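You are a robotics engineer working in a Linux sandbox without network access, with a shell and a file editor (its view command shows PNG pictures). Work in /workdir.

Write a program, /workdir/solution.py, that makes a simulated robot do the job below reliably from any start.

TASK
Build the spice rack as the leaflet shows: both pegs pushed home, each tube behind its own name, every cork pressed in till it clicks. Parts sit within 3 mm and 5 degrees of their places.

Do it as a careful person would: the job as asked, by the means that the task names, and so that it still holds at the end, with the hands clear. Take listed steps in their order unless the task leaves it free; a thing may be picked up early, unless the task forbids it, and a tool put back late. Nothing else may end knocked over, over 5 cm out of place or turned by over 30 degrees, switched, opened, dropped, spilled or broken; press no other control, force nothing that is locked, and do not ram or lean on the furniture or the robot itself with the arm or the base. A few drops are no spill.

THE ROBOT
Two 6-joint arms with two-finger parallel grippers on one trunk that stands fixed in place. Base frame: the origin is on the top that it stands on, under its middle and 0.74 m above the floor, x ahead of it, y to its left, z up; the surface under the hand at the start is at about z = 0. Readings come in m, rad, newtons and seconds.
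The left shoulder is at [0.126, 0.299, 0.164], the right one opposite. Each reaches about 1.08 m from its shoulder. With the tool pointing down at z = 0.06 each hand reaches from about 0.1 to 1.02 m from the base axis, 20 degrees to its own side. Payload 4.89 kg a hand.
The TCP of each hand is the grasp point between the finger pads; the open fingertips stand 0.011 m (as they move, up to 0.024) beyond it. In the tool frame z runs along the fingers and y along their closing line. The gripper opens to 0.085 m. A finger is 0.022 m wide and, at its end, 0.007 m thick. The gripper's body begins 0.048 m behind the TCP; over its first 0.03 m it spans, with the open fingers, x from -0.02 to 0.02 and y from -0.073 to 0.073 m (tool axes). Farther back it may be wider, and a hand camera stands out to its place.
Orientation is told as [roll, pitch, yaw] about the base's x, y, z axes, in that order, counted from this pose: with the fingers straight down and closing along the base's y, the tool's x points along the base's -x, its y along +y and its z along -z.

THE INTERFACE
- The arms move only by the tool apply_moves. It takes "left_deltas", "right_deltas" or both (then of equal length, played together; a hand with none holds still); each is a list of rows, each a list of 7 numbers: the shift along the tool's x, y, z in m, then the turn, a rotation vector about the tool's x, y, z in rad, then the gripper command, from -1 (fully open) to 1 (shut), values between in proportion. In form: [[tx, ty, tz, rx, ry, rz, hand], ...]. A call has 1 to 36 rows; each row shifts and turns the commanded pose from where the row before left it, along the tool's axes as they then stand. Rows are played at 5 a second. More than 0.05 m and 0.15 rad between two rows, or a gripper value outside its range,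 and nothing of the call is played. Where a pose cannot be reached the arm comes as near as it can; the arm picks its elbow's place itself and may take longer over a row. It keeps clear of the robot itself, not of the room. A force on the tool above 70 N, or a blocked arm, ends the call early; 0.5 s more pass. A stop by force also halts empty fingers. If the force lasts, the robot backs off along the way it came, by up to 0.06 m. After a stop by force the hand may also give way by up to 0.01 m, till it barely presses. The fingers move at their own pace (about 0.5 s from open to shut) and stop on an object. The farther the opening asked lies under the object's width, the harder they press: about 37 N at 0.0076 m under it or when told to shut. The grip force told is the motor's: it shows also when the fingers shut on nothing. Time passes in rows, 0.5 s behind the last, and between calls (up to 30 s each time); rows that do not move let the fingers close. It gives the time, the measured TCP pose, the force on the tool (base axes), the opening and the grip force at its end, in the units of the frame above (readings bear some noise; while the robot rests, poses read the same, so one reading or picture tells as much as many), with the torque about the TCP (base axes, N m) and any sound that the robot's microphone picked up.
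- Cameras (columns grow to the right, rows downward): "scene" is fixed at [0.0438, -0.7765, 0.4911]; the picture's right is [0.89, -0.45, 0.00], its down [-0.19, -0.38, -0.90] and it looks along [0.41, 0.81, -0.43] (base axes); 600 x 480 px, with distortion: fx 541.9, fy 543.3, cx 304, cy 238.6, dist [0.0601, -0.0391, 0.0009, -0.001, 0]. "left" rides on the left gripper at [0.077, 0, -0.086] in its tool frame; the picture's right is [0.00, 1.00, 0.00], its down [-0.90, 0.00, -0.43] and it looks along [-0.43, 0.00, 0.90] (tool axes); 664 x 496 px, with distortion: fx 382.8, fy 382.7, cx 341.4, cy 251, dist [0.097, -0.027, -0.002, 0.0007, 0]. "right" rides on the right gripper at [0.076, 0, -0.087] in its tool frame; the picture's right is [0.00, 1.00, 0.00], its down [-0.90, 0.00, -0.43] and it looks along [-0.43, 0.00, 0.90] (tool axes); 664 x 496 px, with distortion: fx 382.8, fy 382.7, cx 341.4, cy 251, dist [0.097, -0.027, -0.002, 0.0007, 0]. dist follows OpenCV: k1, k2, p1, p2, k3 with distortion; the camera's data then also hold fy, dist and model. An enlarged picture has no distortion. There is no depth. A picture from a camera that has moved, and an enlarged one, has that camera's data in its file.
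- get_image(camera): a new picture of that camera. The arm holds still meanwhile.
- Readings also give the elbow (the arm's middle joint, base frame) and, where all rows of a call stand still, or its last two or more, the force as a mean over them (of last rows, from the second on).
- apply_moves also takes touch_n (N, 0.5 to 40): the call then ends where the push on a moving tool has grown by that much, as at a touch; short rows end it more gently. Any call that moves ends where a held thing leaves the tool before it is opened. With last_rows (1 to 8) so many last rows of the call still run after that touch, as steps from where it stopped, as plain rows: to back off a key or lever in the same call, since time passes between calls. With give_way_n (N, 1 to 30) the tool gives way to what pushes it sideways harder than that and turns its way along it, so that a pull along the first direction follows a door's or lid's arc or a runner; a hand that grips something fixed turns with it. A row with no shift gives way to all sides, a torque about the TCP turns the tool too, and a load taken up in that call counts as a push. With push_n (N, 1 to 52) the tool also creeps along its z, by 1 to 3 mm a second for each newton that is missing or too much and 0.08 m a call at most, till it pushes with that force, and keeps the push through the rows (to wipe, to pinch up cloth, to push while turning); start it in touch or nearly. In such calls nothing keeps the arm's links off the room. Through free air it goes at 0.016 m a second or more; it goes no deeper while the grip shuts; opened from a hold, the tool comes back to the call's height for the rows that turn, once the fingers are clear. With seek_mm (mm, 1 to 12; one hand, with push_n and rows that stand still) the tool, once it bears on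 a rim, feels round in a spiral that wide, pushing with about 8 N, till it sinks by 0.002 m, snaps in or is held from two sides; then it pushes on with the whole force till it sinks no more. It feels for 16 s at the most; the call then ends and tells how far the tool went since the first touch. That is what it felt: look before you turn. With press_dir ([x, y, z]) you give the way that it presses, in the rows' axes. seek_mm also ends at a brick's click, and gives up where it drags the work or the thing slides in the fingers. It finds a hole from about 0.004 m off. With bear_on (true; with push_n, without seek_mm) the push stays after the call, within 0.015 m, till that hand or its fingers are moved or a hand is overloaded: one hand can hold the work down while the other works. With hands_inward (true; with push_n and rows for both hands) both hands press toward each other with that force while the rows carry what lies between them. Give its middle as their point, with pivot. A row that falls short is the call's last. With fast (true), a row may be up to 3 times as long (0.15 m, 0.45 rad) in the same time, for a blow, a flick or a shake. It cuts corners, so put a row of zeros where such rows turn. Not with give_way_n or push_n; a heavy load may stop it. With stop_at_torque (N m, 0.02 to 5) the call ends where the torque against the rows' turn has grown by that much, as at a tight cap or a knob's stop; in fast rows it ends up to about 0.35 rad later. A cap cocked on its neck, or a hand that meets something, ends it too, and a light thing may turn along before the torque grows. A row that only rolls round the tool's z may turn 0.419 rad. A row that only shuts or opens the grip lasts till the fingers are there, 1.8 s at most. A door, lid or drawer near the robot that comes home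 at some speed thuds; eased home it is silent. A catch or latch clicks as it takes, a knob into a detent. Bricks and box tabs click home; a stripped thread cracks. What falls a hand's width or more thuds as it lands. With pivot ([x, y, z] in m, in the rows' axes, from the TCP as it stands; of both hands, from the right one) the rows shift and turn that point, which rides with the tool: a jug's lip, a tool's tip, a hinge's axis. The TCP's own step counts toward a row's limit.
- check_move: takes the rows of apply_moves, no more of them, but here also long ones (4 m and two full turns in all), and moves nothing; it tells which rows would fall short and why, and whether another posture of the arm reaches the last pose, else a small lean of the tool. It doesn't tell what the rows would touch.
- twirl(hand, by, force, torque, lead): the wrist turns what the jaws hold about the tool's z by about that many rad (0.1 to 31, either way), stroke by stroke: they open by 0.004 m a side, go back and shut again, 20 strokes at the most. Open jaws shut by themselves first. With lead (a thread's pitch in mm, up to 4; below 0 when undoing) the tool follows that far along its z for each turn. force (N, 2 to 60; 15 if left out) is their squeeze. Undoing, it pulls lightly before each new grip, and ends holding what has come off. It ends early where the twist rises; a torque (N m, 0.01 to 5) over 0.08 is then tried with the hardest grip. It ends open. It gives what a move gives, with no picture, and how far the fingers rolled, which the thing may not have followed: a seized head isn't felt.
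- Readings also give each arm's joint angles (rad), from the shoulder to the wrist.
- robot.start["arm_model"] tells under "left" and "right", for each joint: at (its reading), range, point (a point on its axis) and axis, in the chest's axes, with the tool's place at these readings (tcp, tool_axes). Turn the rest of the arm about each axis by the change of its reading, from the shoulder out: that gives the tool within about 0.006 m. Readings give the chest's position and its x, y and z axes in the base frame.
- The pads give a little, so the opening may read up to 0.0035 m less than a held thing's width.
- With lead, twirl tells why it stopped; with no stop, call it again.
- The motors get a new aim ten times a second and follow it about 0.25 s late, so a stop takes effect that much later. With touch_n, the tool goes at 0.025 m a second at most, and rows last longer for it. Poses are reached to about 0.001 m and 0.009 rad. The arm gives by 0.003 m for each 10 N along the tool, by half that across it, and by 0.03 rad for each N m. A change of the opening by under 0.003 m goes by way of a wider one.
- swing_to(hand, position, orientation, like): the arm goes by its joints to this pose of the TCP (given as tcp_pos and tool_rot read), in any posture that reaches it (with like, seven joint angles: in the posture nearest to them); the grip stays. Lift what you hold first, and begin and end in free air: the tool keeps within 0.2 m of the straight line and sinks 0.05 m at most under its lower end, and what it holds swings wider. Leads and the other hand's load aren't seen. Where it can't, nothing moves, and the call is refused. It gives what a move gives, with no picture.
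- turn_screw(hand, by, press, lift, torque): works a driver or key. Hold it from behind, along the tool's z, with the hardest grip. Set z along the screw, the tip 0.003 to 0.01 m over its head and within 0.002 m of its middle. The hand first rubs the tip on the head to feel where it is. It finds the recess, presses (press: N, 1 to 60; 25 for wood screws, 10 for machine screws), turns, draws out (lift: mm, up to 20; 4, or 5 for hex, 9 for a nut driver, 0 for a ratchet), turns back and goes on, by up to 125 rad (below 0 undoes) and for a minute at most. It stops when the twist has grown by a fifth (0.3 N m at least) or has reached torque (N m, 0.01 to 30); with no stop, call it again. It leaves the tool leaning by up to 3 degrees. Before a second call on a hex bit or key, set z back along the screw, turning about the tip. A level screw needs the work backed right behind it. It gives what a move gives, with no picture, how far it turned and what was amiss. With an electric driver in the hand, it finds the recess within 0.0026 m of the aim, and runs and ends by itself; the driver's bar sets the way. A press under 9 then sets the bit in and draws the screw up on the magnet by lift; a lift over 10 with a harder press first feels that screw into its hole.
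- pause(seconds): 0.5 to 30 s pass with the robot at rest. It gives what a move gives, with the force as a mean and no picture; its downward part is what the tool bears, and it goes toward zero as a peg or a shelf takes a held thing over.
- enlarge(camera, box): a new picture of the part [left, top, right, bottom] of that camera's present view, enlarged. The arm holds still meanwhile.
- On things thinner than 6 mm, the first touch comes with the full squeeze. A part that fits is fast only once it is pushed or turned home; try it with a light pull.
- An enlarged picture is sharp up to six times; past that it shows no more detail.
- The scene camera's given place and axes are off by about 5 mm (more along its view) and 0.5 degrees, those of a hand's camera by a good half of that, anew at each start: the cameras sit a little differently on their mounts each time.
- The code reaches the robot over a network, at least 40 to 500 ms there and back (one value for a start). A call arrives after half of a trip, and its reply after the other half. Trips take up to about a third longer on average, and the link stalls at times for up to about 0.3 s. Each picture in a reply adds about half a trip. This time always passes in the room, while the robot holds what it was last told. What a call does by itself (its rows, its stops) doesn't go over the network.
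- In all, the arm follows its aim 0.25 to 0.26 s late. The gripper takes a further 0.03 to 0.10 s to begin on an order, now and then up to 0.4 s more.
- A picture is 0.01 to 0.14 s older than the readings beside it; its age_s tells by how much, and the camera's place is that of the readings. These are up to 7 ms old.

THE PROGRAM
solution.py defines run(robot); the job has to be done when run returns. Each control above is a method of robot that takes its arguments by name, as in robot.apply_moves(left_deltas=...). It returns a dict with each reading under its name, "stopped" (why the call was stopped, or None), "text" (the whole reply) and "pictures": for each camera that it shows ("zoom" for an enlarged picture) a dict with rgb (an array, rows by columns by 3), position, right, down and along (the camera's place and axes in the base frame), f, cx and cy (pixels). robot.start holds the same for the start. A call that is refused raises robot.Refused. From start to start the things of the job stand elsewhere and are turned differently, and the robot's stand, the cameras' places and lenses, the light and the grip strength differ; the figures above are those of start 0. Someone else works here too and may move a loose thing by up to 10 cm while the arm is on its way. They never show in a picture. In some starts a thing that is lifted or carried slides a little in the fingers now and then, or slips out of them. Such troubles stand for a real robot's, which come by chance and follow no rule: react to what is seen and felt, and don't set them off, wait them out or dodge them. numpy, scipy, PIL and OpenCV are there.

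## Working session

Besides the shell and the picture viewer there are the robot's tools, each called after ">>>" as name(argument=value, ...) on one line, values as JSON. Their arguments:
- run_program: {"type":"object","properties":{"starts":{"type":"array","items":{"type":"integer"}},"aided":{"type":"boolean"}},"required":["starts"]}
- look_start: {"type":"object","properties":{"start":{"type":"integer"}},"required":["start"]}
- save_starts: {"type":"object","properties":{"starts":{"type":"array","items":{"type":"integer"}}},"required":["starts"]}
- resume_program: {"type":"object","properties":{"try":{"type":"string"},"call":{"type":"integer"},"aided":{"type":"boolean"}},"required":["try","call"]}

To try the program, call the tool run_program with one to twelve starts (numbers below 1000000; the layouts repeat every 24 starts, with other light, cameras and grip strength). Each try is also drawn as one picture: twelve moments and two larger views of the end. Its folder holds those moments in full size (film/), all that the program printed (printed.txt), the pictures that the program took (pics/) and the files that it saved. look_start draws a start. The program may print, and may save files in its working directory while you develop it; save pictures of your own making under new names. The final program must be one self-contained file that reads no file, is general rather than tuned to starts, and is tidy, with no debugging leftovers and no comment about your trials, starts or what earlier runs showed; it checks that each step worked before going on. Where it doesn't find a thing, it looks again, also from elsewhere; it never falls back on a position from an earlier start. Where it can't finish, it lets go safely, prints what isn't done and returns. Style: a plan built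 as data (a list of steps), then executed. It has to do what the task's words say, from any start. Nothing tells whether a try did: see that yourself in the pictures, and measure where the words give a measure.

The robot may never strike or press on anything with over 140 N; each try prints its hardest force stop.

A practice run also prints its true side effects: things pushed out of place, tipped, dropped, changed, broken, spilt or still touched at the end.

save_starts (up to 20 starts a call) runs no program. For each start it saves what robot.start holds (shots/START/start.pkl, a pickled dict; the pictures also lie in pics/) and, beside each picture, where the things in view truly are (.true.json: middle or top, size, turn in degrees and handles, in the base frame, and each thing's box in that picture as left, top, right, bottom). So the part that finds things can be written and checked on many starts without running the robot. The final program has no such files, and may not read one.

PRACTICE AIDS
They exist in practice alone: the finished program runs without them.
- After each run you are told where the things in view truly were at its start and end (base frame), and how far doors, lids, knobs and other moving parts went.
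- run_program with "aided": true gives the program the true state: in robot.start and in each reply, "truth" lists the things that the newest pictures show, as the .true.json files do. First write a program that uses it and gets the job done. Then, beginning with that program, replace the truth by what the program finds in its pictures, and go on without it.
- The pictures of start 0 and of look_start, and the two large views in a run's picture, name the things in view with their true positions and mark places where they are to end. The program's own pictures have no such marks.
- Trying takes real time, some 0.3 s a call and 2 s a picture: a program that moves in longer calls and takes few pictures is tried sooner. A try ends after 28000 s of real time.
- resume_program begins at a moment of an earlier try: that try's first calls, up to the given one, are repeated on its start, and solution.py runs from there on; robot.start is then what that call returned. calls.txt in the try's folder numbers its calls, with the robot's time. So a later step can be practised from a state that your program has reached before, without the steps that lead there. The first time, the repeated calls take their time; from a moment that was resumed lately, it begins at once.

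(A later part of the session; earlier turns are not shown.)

View /workdir/dev/m0.png

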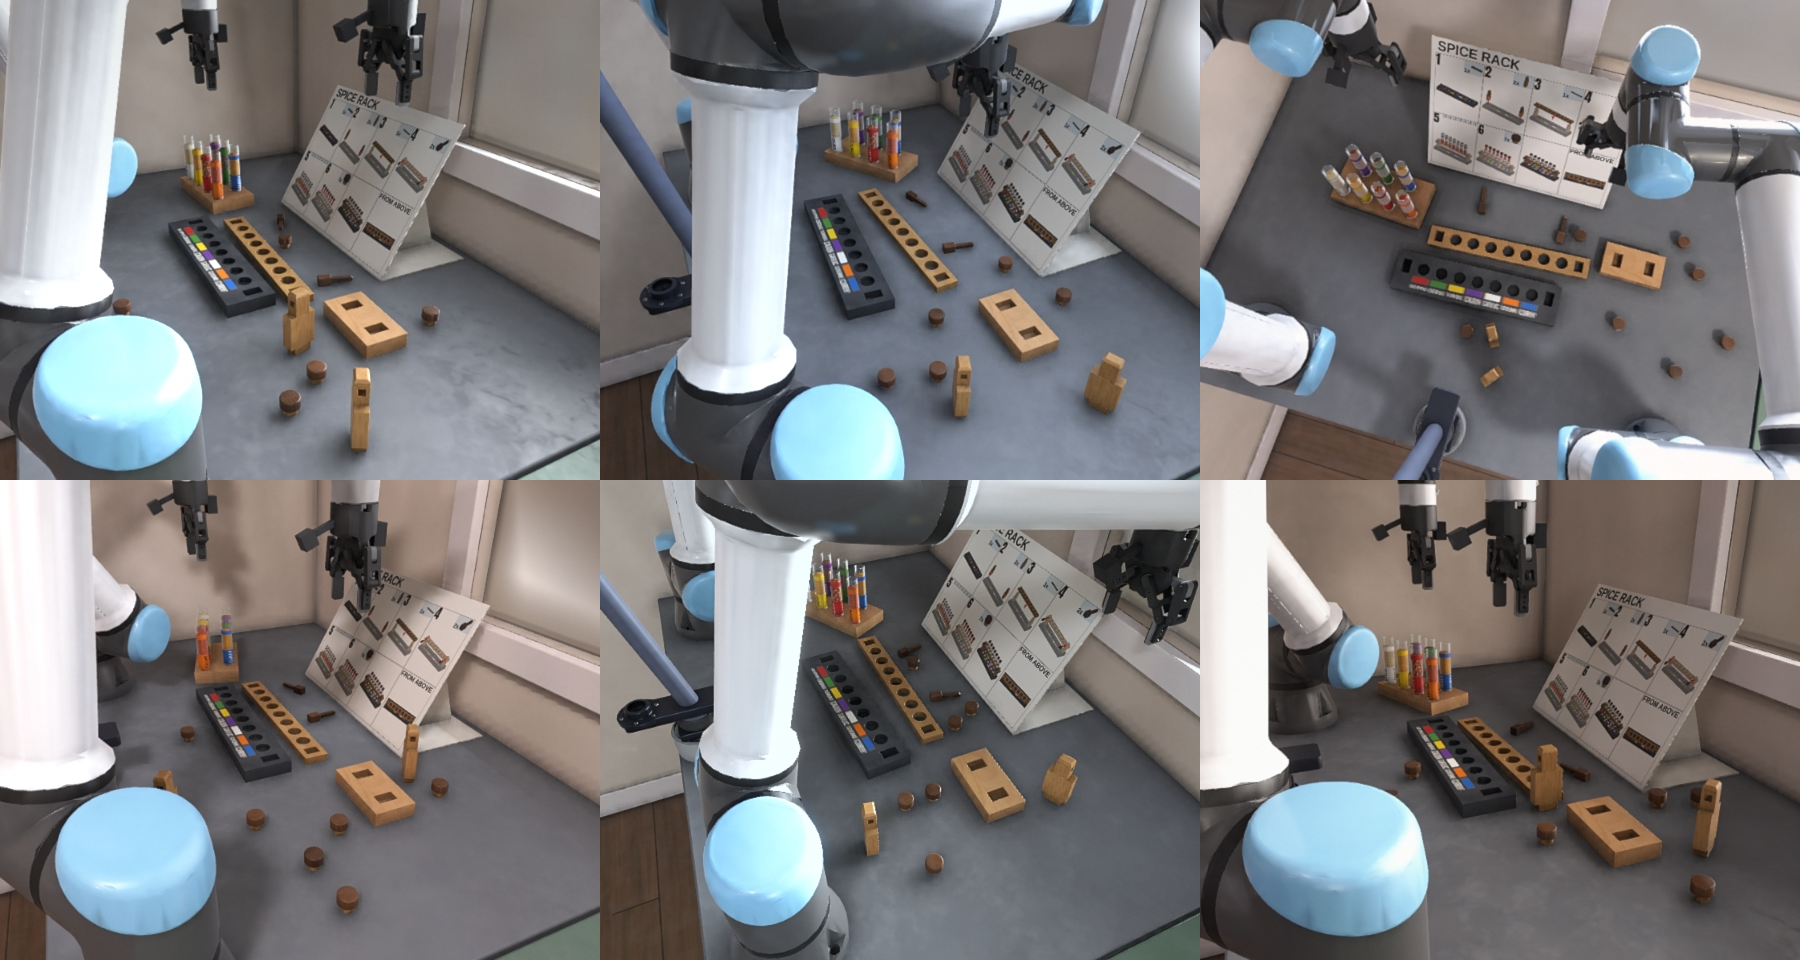

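View /workdir/dev/m1.png

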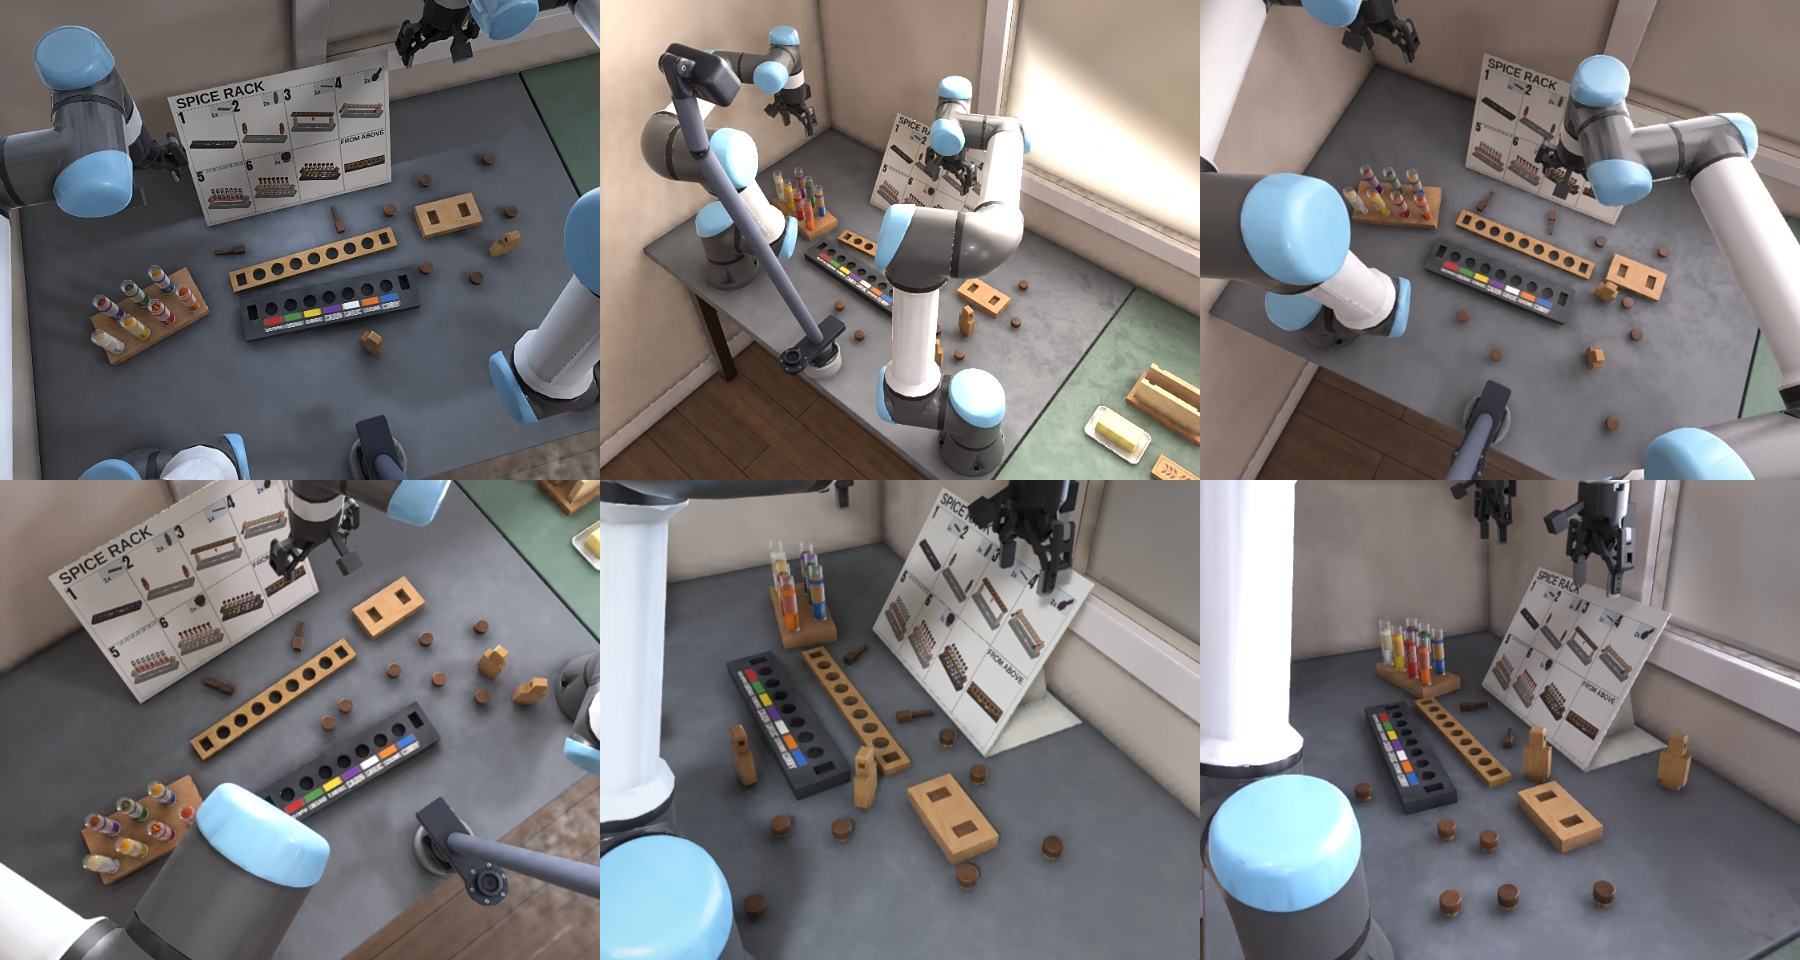

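View /workdir/dev/m2.png

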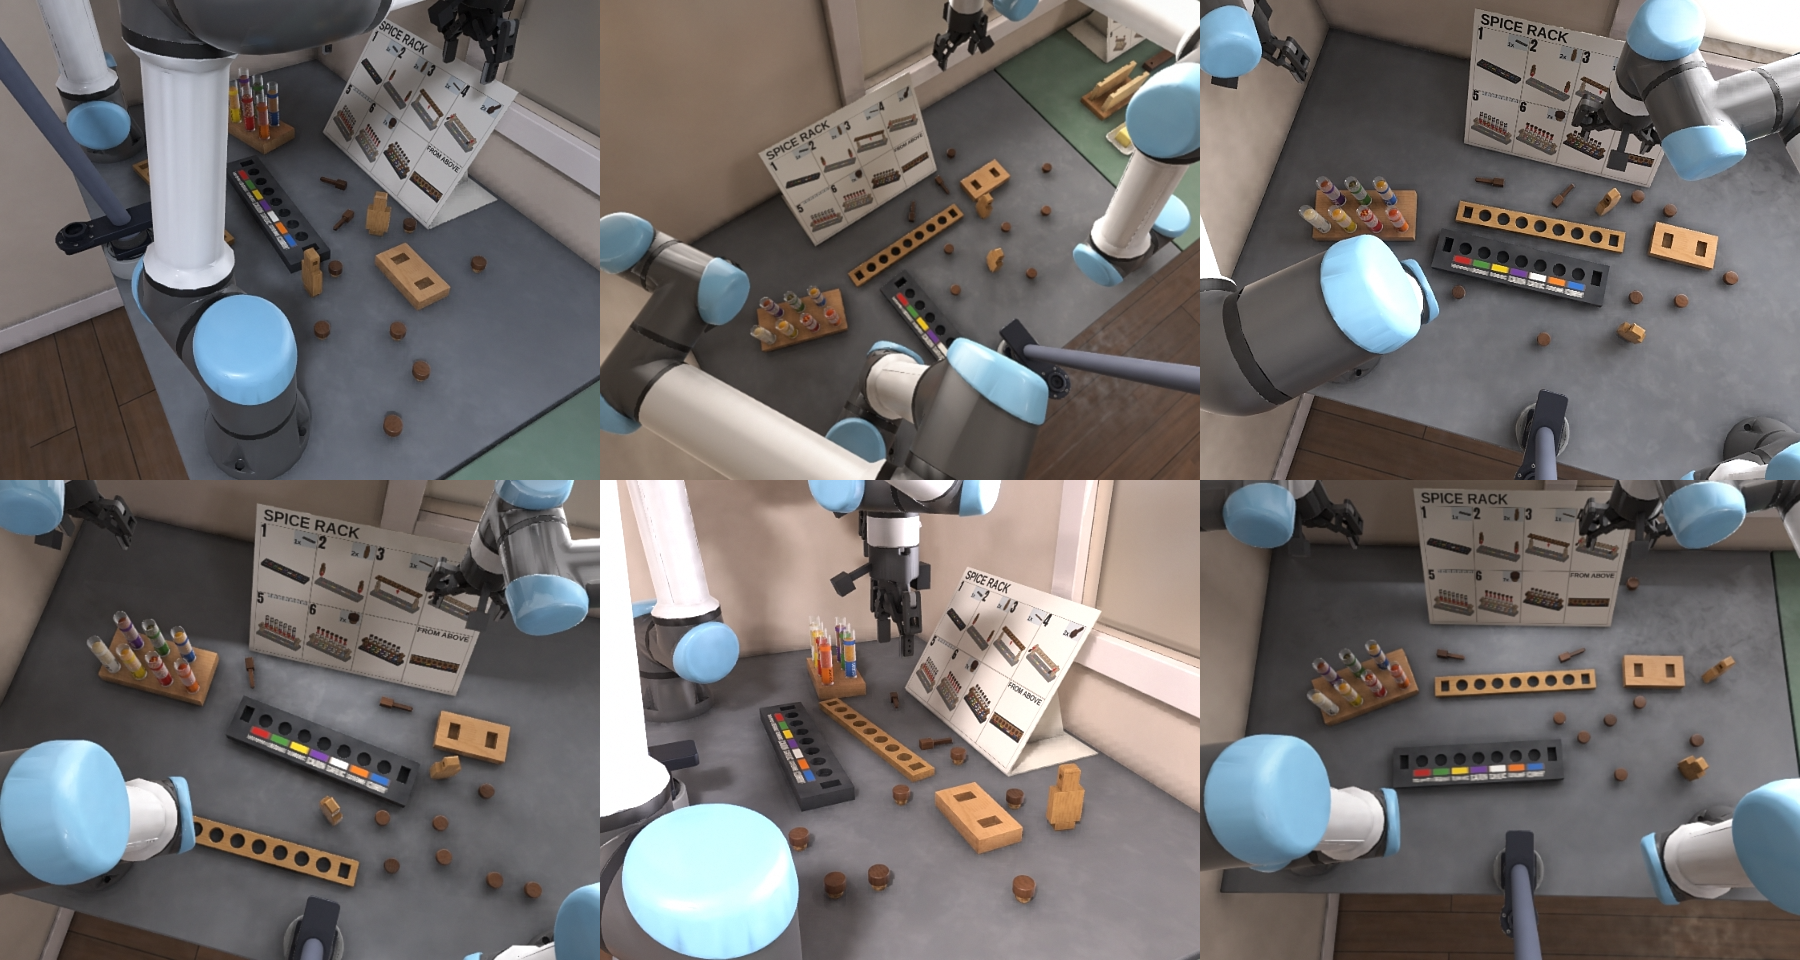

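View /workdir/dev/m3.png

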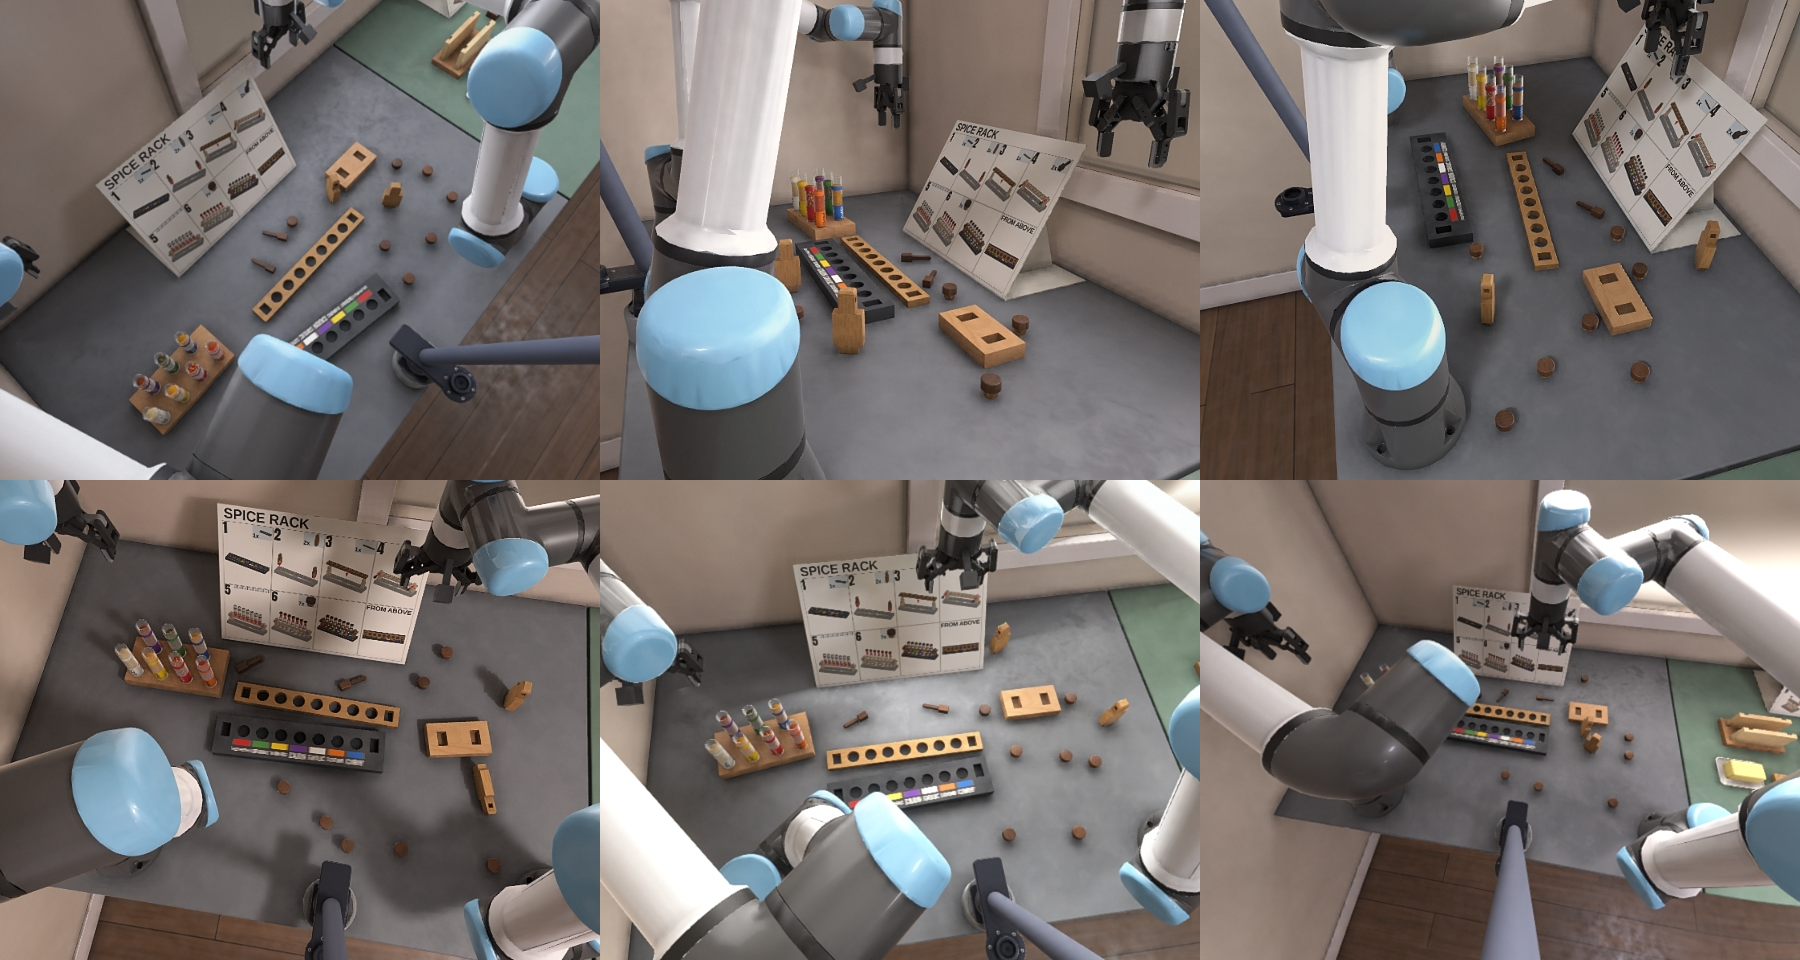

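```bash
cd /workdir; cat > dev/lib0.py <<'E'
import numpy as np, cv2, math, pickle, json, time
from scipy.spatial.transform import Rotation as Rot
R0=np.diag([-1.,1,-1])
def rpy2R(r): return Rot.from_euler('xyz',r).as_matrix()@R0
def R2rpy(R): return Rot.from_matrix(R@R0.T).as_euler('xyz')
class B:
    def __init__(s,robot):
        s.r=robot; s.last=robot.start; s.g={'left':-1,'right':-1}; s.n=0
    def pose(s,h): return np.array(s.last[h+'_tcp_pos']), rpy2R(s.last[h+'_tool_rot'])
    def rows(s,h,p,R,step=0.04,rs=0.14,start=None):
        p0,Ra=start or s.pose(h)
        rv=Rot.from_matrix(Ra.T@R).as_rotvec()
        n=max(1,int(np.ceil(max(np.linalg.norm(p-p0)/step,np.linalg.norm(rv)/rs))))
        rows=[];Rc=Ra
        for i in range(n):
            rows.append(list(Rc.T@((p-p0)/n))+list(rv/n)+[s.g[h]])
            Rc=Rc@Rot.from_rotvec(rv/n).as_matrix()
        return [[float(v) for v in r] for r in rows]
    def go(s,h,p,rpy=(0,0,0),step=0.04,**k):
        R=rpy if np.shape(rpy)==(3,3) else rpy2R(rpy)
        rows=s.rows(h,np.array(p,float),R,step)
        for i in range(0,len(rows),36):
            s.last=s.r.apply_moves(**{h+'_deltas':rows[i:i+36]},**k)
            if s.last['stopped']: print('STOP',s.last['stopped']);break
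        print(h,np.round(p,4),'->',s.last[h+'_tcp_pos'],s.last[h+'_tool_rot'],s.last[h+'_ft_force'],'t',s.last['time_s'],list(s.last['pictures']))
        return s.last
    def grip(s,h,g):
        s.g[h]=g
        s.last=s.r.apply_moves(**{h+'_deltas':[[0,0,0,0,0,0,g]]})
        print('grip',h,g,s.last[h+'_finger_gap'],s.last[h+'_finger_force'])
        return s.last
    def save(s,name,pic):
        cv2.imwrite(name+'.png',pic['rgb'][:,:,::-1]); pickle.dump(pic,open(name+'.pkl','wb'))
    def snap(s,c,name,box=None):
        r=s.r.get_image(camera=c) if box is None else s.r.enlarge(camera=c,box=box)
        pic=list(r['pictures'].values())[0]
        s.save(name,pic); return r
E
cat dev/lib0.py > solution.py; cat >> solution.py <<'E'
def run(robot):
    b=B(robot)
    print(json.dumps(robot.start.get('truth')))
    r=b.go('left',[0.35,0.5,0.35])
    print(r['text']); print(r.keys())
    b.go('right',[0.42,0.04,0.33],(0,-0.55,0))
    r=b.snap('right','leaf'); print(r['text']); print(r.keys())
    r=b.snap('right','leaf_z',[100,50,600,425]); print(r['text']); print({k:v for k,v in r['pictures']['zoom'].items() if k!='rgb'}, r['pictures']['zoom']['rgb'].shape)
    b.go('right',[0.38,-0.25,0.33],(0,0,0))
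    b.snap('scene','sc')
    for i,(x,y) in enumerate([(215,0),(320,0),(215,70),(320,70)]):
        b.snap('scene',f'sc{i}',[x,y+5,x+110,y+93])
E
```

```text
(no output)
```

>>> run_program(starts=[17], aided=true)

```text
start 17: the program ran to its end; ended at 9 s after 10 calls; force stops 0; side effects: none; picture: runs/004_start17/film.png
truly, at the start (base frame, m): slate plinth middle [0.214, 0.086, 0.012], turned -86.0 degrees; oak upright middle [0.208, -0.357, 0.051], turned 122.0 degrees; walnut peg middle [0.463, 0.157, 0.008], turned 170.0 degrees; oak upright middle [0.422, -0.429, 0.051], turned -152.0 degrees; walnut peg middle [0.471, -0.12, 0.008], turned -157.0 degrees; oak rail middle [0.399, 0.009, 0.007], turned -86.0 degrees; red pepper tube middle [0.366, 0.305, 0.073], turned -68.0 degrees; oregano tube middle [0.409, 0.352, 0.073], turned -68.0 degrees; turmeric tube middle [0.345, 0.355, 0.073], turned -68.0 degrees; cajun tube middle [0.389, 0.402, 0.073], turned -68.0 degrees; garlic tube middle [0.325, 0.405, 0.073], turned -68.0 degrees; cayenne tube middle [0.387, 0.255, 0.073], turned -68.0 degrees; curry tube middle [0.43, 0.303, 0.073], turned -68.0 degrees; cork stopper middle [0.275, -0.14, 0.013], turned 137.0 degrees; cork stopper middle [0.196, -0.216, 0.013], turned -51.0 degrees; cork stopper middle [0.317, -0.088, 0.013], turned -103.0 degrees
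truly, at the end (base frame, m): slate plinth middle [0.214, 0.086, 0.012], turned -86.0 degrees; oak upright middle [0.208, -0.357, 0.051], turned 122.0 degrees; walnut peg middle [0.463, 0.157, 0.008], turned 170.0 degrees; oak upright middle [0.422, -0.429, 0.051], turned -152.0 degrees; walnut peg middle [0.471, -0.12, 0.008], turned -157.0 degrees; oak rail middle [0.399, 0.009, 0.007], turned -86.0 degrees; red pepper tube middle [0.366, 0.305, 0.073], turned -68.0 degrees; oregano tube middle [0.409, 0.352, 0.073], turned -68.0 degrees; turmeric tube middle [0.345, 0.355, 0.073], turned -68.0 degrees; cajun tube middle [0.389, 0.402, 0.073], turned -68.0 degrees; garlic tube middle [0.325, 0.405, 0.073], turned -68.0 degrees; cayenne tube middle [0.387, 0.255, 0.073], turned -68.0 degrees; curry tube middle [0.43, 0.303, 0.073], turned -68.0 degrees; cork stopper middle [0.275, -0.14, 0.013], turned 137.0 degrees; cork stopper middle [0.196, -0.216, 0.013], turned -51.0 degrees; cork stopper middle [0.317, -0.088, 0.013], turned -103.0 degrees
4, 0.13], "yaw": -68.0, "tilt": 0, "foot_top_z": [0.008, 0.138]}, {"name": "curry tube", "centre": [0.43, 0.303, 0.073], "size": [0.025, 0.024, 0.13], "yaw": -68.0, "tilt": 0, "foot_top_z": [0.008, 0.138]}, {"name": "cork stopper", "centre": [0.275, -0.14, 0.013], "size": [0.027, 0.026, 0.025], "yaw": 137.0, "tilt": 0, "foot_top_z": [0.0, 0.025]}, {"name": "cork stopper", "centre": [0.196, -0.216, 0.013], "size": [0.027, 0.026, 0.025], "yaw": -51.0, "tilt": 0, "foot_top_z": [0.0, 0.025]}, {"name": "cork stopper", "centre": [0.317, -0.088, 0.013], "size": [0.027, 0.026, 0.025], "yaw": -103.0, "tilt": 0, "foot_top_z": [0.0, 0.025]}]
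left [0.35 0.5  0.35] -> [0.3486, 0.4996, 0.3496] [-0.004, -0.007, 0.0] [-1.0, 1.0, -0.3] t 2.1 []
time_s: 2.1
left_tcp_pos: [0.3486, 0.4996, 0.3496]
left_tool_rot: [-0.004, -0.007, 0.0]
left_ft_force: [-1.0, 1.0, -0.3]
left_moment: [0.02, -0.03, 0.02]
left_finger_gap: 0.0852
left_finger_force: 0.1
left_joint angles: [-0.74, -0.546, 0.0, 1.953, 1.41, 1.564, -0.738]
left_elbow: [-0.0982, 0.2652, 0.5268]
right_tcp_pos: [0.5389, -0.1548, 0.3326]
right_tool_rot: [0.0, 0.0, 0.0]
right_ft_force: [0.6, -1.0, 0.0]
right_moment: [0.06, 0.02, 0.02]
right_finger_gap: 0.0852
right_finger_force: 0.0
right_joint angles: [0.258, 0.093, 0.0, 1.51, 1.602, 1.571, 0.258]
right_elbow: [0.0984, -0.4007, 0.5893]
left joints allow a turn about the tool's z of: [2.269, -3.665]
chest position: [-0.0, -0.0, 0.1638]
chest axes: [[1.0, 0.0, 0.0], [0.0, 1.0, 0.0], [0.0, 0.0, 1.0]]
dict_keys(['stopped', 'text', 'time_s', 'left_tcp_pos', 'left_tool_rot', 'left_ft_force', 'left_moment', 'left_finger_gap', 'left_finger_force', 'left_joint angles', 'left_elbow', 'right_tcp_pos', 'right_tool_rot', 'right_ft_force', 'right_moment', 'right_finger_gap', 'right_finger_force', 'right_joint angles', 'right_elbow', "left joints allow a turn about the tool's z of", 'chest position', 'chest axes', 'truth', 'pictures'])
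right [0.42 0.04 0.33] -> [0.4197, 0.0397, 0.3309] [0.002, -0.548, -0.002] [0.1, -0.1, 1.1] t 4.0 []
taken
dict_keys(['stopped', 'text', 'taken', 'truth', 'pictures'])
1.36 times; it has an f, cx and cy of its own
{'position': array([0.309 , 0.0391, 0.3647]), 'right': array([-1.0e-04,  1.0e+00,  3.5e-03]), 'down': array([ 0.5462, -0.0029,  0.8376]), 'along': array([ 0.8376,  0.002 , -0.5462]), 'f': 519.1, 'cx': 321.6, 'cy': 265.5, 'age_s': 0.048} (498, 664, 3)
right [ 0.38 -0.25  0.33] -> [0.3794, -0.2493, 0.3308] [0.0, -0.003, 0.0] [0.3, 0.5, 0.6] t 7.3 []
```

```bash
cd /workdir; ls -R runs/004_start17; cat runs/004_start17/calls.txt
```

```text
runs/004_start17:
calls.txt
film
film.png
leaf.pkl
leaf.png
leaf_z.pkl
leaf_z.png
pics
printed.txt
sc.pkl
sc.png
sc0.pkl
sc0.png
sc1.pkl
sc1.png
sc2.pkl
sc2.png
sc3.pkl
sc3.png
solution.py

runs/004_start17/film:
00_0s.png
01_0s.png
02_7s.png
03_7s.png
04_7s.png
05_7s.png
06_8s.png
07_8s.png
08_8s.png
09_8s.png
10_9s.png
11_9s.png

runs/004_start17/pics:
000_left.json
000_left.png
000_right.json
000_right.png
000_scene.json
000_scene.png
003_right.json
003_right.png
004_zoom.json
004_zoom.png
007_scene.json
007_scene.png
008_zoom.json
008_zoom.png
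009_zoom.json
009_zoom.png
010_zoom.json
010_zoom.png
011_zoom.json
011_zoom.png
1 2.1 s apply_moves
2 4.0 s apply_moves
3 4.3 s get_image
4 4.7 s enlarge
5 7.3 s apply_moves
6 7.5 s get_image
7 7.9 s enlarge
8 8.2 s enlarge
9 8.7 s enlarge
10 9.0 s enlarge
```

View /workdir/runs/004_start17/film.png

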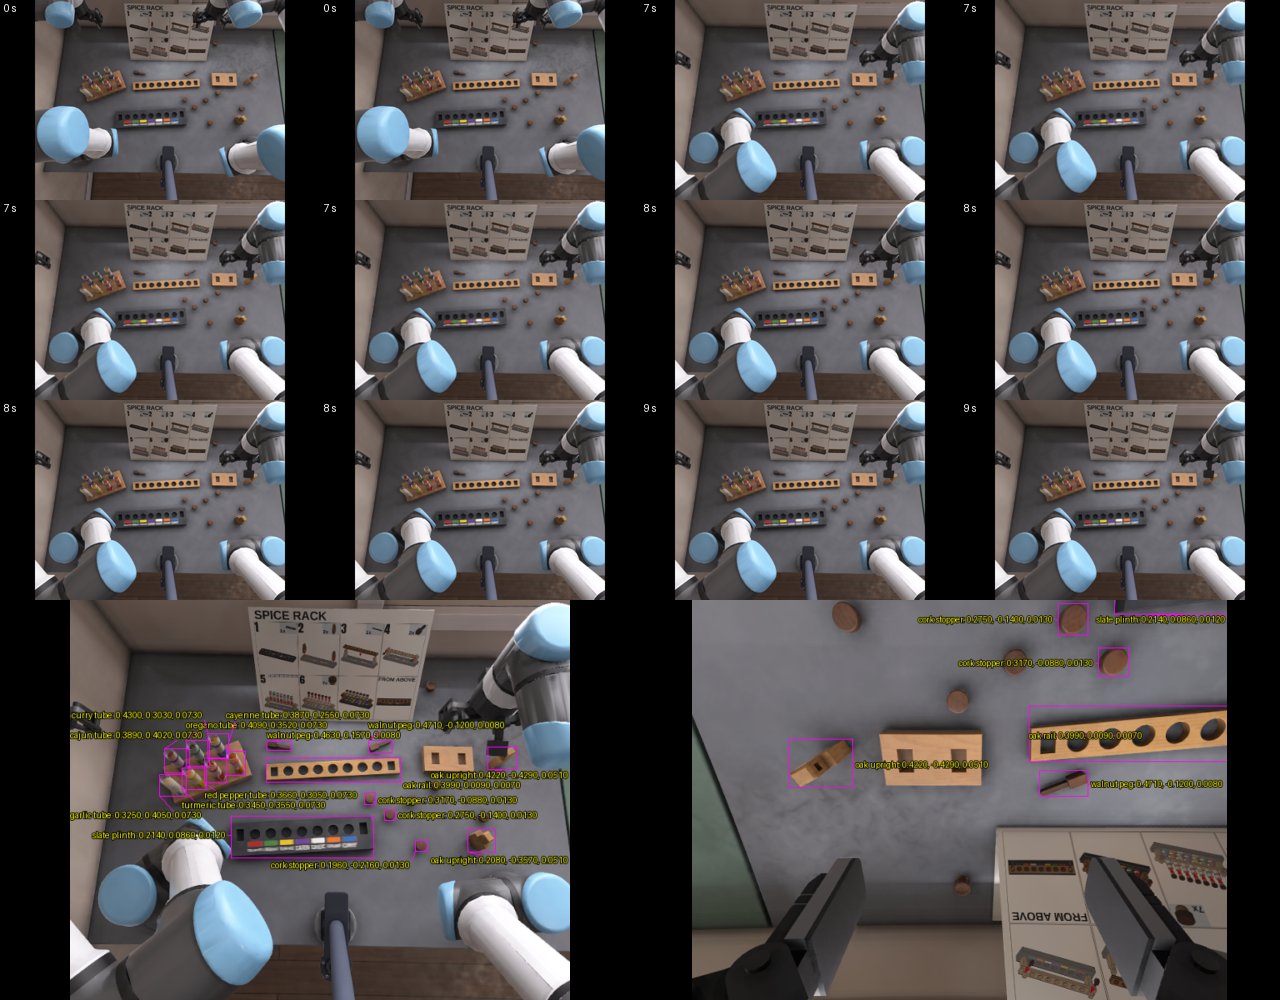

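```bash
cd /workdir/runs/004_start17; python3 -c "
import cv2,numpy as np
i=[cv2.imread(f'sc{k}.png') for k in range(4)]
cv2.imwrite('/workdir/dev/a.png',cv2.resize(np.vstack([np.hstack(i[:2]),np.hstack(i[2:])]),None,fx=1.4,fy=1.4,interpolation=cv2.INTER_CUBIC))"
```

```text
(no output)
```

View /workdir/dev/a.png

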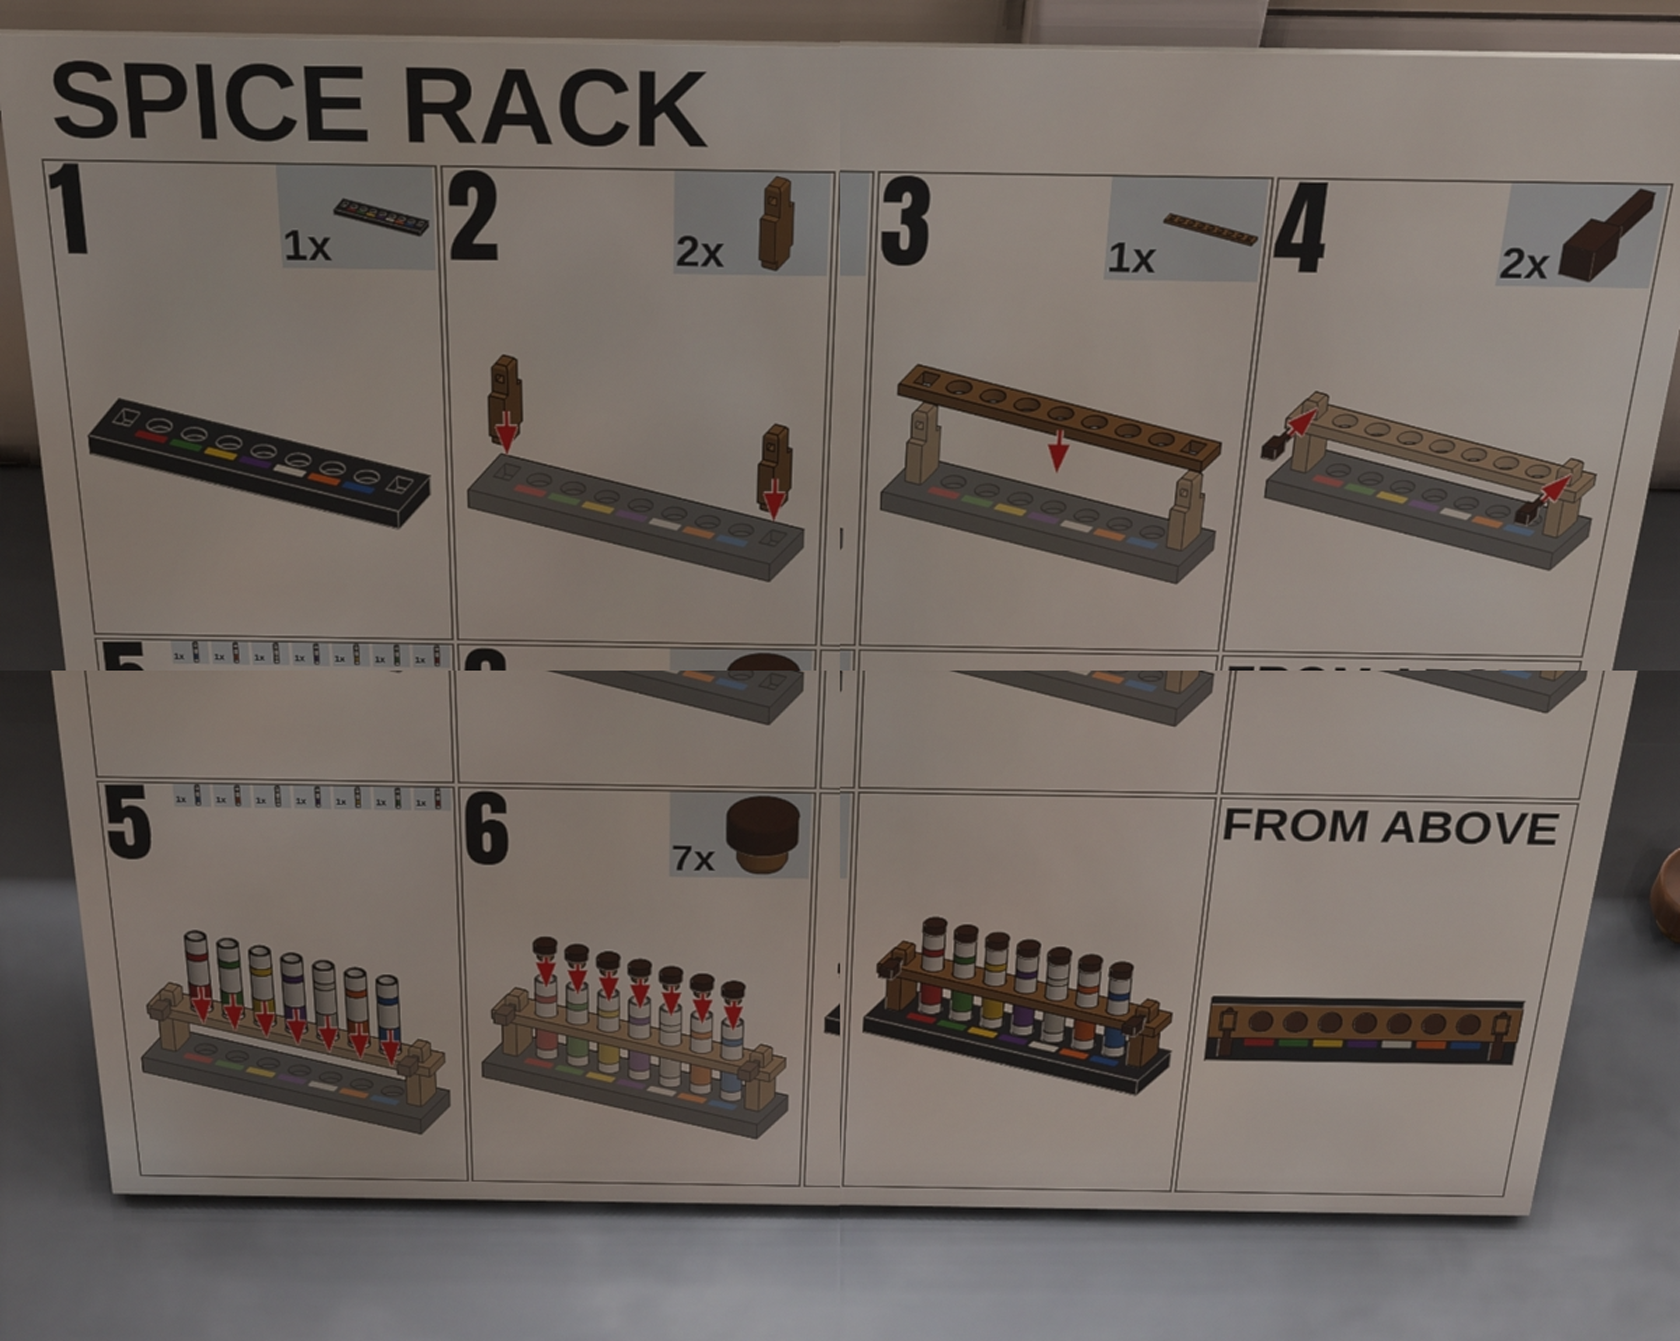

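```bash
cd /workdir; cat >> dev/lib0.py <<'E'
CAMP=np.array([0.0765,0,-0.0865]); CAMA=np.array([-0.4305,0,0.9026])
def look(b,h,target,dist,yaw,pitch=None,zoom=None,name='x'):
    # pitch: tool pitch about its own y; 0.445 => camera straight down
    if pitch is None: pitch=0.445
    R=Rot.from_euler('z',yaw).as_matrix()@Rot.from_euler('y',pitch).as_matrix()@R0
    cam=np.array(target)-R@CAMA*dist
    p=cam-R@CAMP
    p0,Ra=b.pose(h)
    if np.linalg.norm(p[:2]-p0[:2])>0.02 or True:
        zz=max(p0[2],p[2],0.22)
        b.go(h,[p0[0],p0[1],zz],Ra); b.go(h,[p[0],p[1],zz],R)
    b.go(h,p,R)
    b.r.pause(seconds=0.5)
    b.snap(h,name)
    if zoom:
        w,hh=332/zoom,248/zoom
        b.snap(h,name+'_z',[341-w,251-hh,341+w,251+hh])
E
cat dev/lib0.py > solution.py; cat >> solution.py <<'E'
def run(robot):
    b=B(robot)
    b.go('left',[0.35,0.5,0.35])
    b.go('right',[0.38,-0.25,0.33],(0,0,0))
    # upright at .422,-.429 yaw -152
    y=np.radians(-152+180)
    look(b,'right',[.422,-.429,.05],0.25,y,-0.55,3,'upA')
    look(b,'right',[.422,-.429,.05],0.25,y-np.pi/2,-0.55,3,'upB')
    look(b,'right',[.422,-.429,.101],0.2,y,None,4,'upT')
    look(b,'right',[.275,-.14,.013],0.2,0,-0.5,5,'cork')
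    look(b,'right',[.471,-.12,.008],0.2,0,None,3,'pegT')
    look(b,'right',[.471,-.12,.008],0.2,np.radians(23),-0.4,3,'pegS')
    look(b,'right',[.41,-.13,.014],0.2,0,None,3,'railE')
    look(b,'right',[.399,.009,.014],0.3,0,None,None,'rail')
    look(b,'right',[.214,.086,.024],0.3,0,None,None,'plinth')
    look(b,'right',[.224,-.05,.024],0.2,0,None,3,'plinthE')
    look(b,'right',[.224,-.05,.024],0.2,0,-0.2,3,'plinthS')
    b.go('right',[0.38,-0.25,0.33],(0,0,0))
    look(b,'left',[.38,.34,.138],0.25,0,None,2,'tubesT')
    look(b,'left',[.38,.34,.09],0.3,0,-0.5,2,'tubesS')
E
```

```text
(no output)
```

>>> run_program(starts=[17])

```text
start 17: the program ran to its end; ended at 73 s after 79 calls; force stops 0; side effects: none; picture: runs/005_start17/film.png
truly, at the start (base frame, m): slate plinth middle [0.214, 0.086, 0.012], turned -86.0 degrees; oak upright middle [0.208, -0.357, 0.051], turned 122.0 degrees; walnut peg middle [0.463, 0.157, 0.008], turned 170.0 degrees; oak upright middle [0.422, -0.429, 0.051], turned -152.0 degrees; walnut peg middle [0.471, -0.12, 0.008], turned -157.0 degrees; oak rail middle [0.399, 0.009, 0.007], turned -86.0 degrees; red pepper tube middle [0.366, 0.305, 0.073], turned -68.0 degrees; oregano tube middle [0.409, 0.352, 0.073], turned -68.0 degrees; turmeric tube middle [0.345, 0.355, 0.073], turned -68.0 degrees; cajun tube middle [0.389, 0.402, 0.073], turned -68.0 degrees; garlic tube middle [0.325, 0.405, 0.073], turned -68.0 degrees; cayenne tube middle [0.387, 0.255, 0.073], turned -68.0 degrees; curry tube middle [0.43, 0.303, 0.073], turned -68.0 degrees; cork stopper middle [0.275, -0.14, 0.013], turned 137.0 degrees; cork stopper middle [0.196, -0.216, 0.013], turned -51.0 degrees; cork stopper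 middle [0.317, -0.088, 0.013], turned -103.0 degrees
truly, at the end (base frame, m): slate plinth middle [0.214, 0.086, 0.012], turned -86.0 degrees; walnut peg middle [0.463, 0.157, 0.008], turned 170.0 degrees; oak upright middle [0.422, -0.429, 0.051], turned -152.0 degrees; walnut peg middle [0.471, -0.12, 0.008], turned -157.0 degrees; oak rail middle [0.399, 0.009, 0.007], turned -86.0 degrees; red pepper tube middle [0.366, 0.305, 0.073], turned -68.0 degrees; oregano tube middle [0.409, 0.352, 0.073], turned -68.0 degrees; turmeric tube middle [0.345, 0.355, 0.073], turned -68.0 degrees; cajun tube middle [0.389, 0.402, 0.073], turned -68.0 degrees; garlic tube middle [0.325, 0.405, 0.073], turned -68.0 degrees; cayenne tube middle [0.387, 0.255, 0.073], turned -68.0 degrees; curry tube middle [0.43, 0.303, 0.073], turned -68.0 degrees; cork stopper middle [0.275, -0.14, 0.013], turned 137.0 degrees; cork stopper middle [0.317, -0.088, 0.013], turned -103.0 degrees; cork stopper middle [0.645, -0.263, 0.013], turned 115.0 degrees; cork stopper middle [0.314, -0.199, 0.013], turned 64.0 degrees
 []
right [ 0.4292 -0.1378  0.0909] -> [0.3342, -0.465, 0.2208] [0.009, -0.546, 0.391] [-0.5, 0.6, -0.1] t 32.8 []
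right [ 0.3342 -0.465   0.2208] -> [0.3342, -0.465, 0.2208] [0.009, -0.546, 0.391] [-0.4, 0.8, 0.2] t 36.0 []
right [ 0.4418 -0.13    0.2208] -> [0.3342, -0.465, 0.2208] [0.009, -0.546, 0.391] [0.3, -0.5, 0.0] t 36.9 []
right [ 0.4418 -0.13    0.103 ] -> [0.3342, -0.465, 0.2208] [0.009, -0.546, 0.391] [0.3, 0.4, -0.3] t 37.8 []
right [ 0.3342 -0.465   0.2208] -> [0.3342, -0.465, 0.2208] [0.009, -0.546, 0.391] [-0.7, -0.2, 0.4] t 41.1 []
right [0.4308 0.009  0.2208] -> [0.3342, -0.465, 0.2208] [0.009, -0.546, 0.391] [-0.9, -0.1, 0.0] t 42.0 []
right [0.4308 0.009  0.203 ] -> [0.3342, -0.465, 0.2208] [0.009, -0.546, 0.391] [0.5, -0.6, -0.1] t 43.0 []
right [ 0.3342 -0.465   0.2208] -> [0.3342, -0.465, 0.2208] [0.009, -0.546, 0.391] [0.5, 0.5, 0.1] t 45.5 []
right [0.2458 0.086  0.2208] -> [0.3342, -0.465, 0.2208] [0.009, -0.546, 0.391] [-0.4, -0.7, -0.3] t 46.5 []
right [0.2458 0.086  0.213 ] -> [0.3342, -0.465, 0.2208] [0.009, -0.546, 0.391] [0.1, -0.1, -0.3] t 47.5 []
right [ 0.3342 -0.465   0.2208] -> [0.3342, -0.465, 0.2208] [0.009, -0.546, 0.391] [-0.1, -0.3, 0.3] t 50.0 []
right [ 0.2558 -0.05    0.2208] -> [0.3342, -0.465, 0.2208] [0.009, -0.546, 0.391] [-1.0, 0.1, -0.2] t 51.0 []
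right [ 0.2558 -0.05    0.113 ] -> [0.3342, -0.465, 0.2208] [0.009, -0.546, 0.391] [-0.4, -0.4, 0.5] t 52.0 []
right [ 0.3342 -0.465   0.2208] -> [0.3342, -0.465, 0.2208] [0.009, -0.546, 0.391] [-0.4, 0.2, 0.0] t 55.0 []
right [ 0.1959 -0.05    0.2208] -> [0.3342, -0.465, 0.2208] [0.009, -0.546, 0.391] [0.2, 0.4, -0.4] t 56.0 []
right [ 0.1959 -0.05    0.1142] -> [0.3342, -0.465, 0.2208] [0.009, -0.546, 0.391] [-0.7, 0.3, 0.3] t 57.0 []
right [ 0.38 -0.25  0.33] -> [0.3342, -0.465, 0.2208] [0.009, -0.546, 0.391] [0.7, 0.7, 1.1] t 60.0 []
left [0.349  0.4996 0.3502] -> [0.349, 0.4996, 0.3502] [0.0, -0.002, 0.0] [-0.9, -0.2, 0.3] t 60.9 []
left [0.4118 0.34   0.3502] -> [0.4125, 0.3413, 0.3502] [0.007, 0.447, 0.005] [-0.2, 0.4, 1.0] t 62.8 []
left [0.4118 0.34   0.277 ] -> [0.411, 0.3399, 0.2778] [-0.011, 0.448, -0.002] [-0.8, -0.2, -0.1] t 64.0 []
left [0.411  0.3399 0.2778] -> [0.4109, 0.3399, 0.2782] [-0.01, 0.445, -0.001] [0.1, -0.1, -0.4] t 67.0 []
left [0.2454 0.34   0.2778] -> [0.2644, 0.3398, 0.2765] [0.003, -0.402, -0.005] [-0.6, -0.5, 0.6] t 69.4 []
left [0.2454 0.34   0.2265] -> [0.263, 0.3392, 0.2716] [0.004, -0.407, -0.004] [-0.4, 0.5, 0.5] t 70.4 []
```

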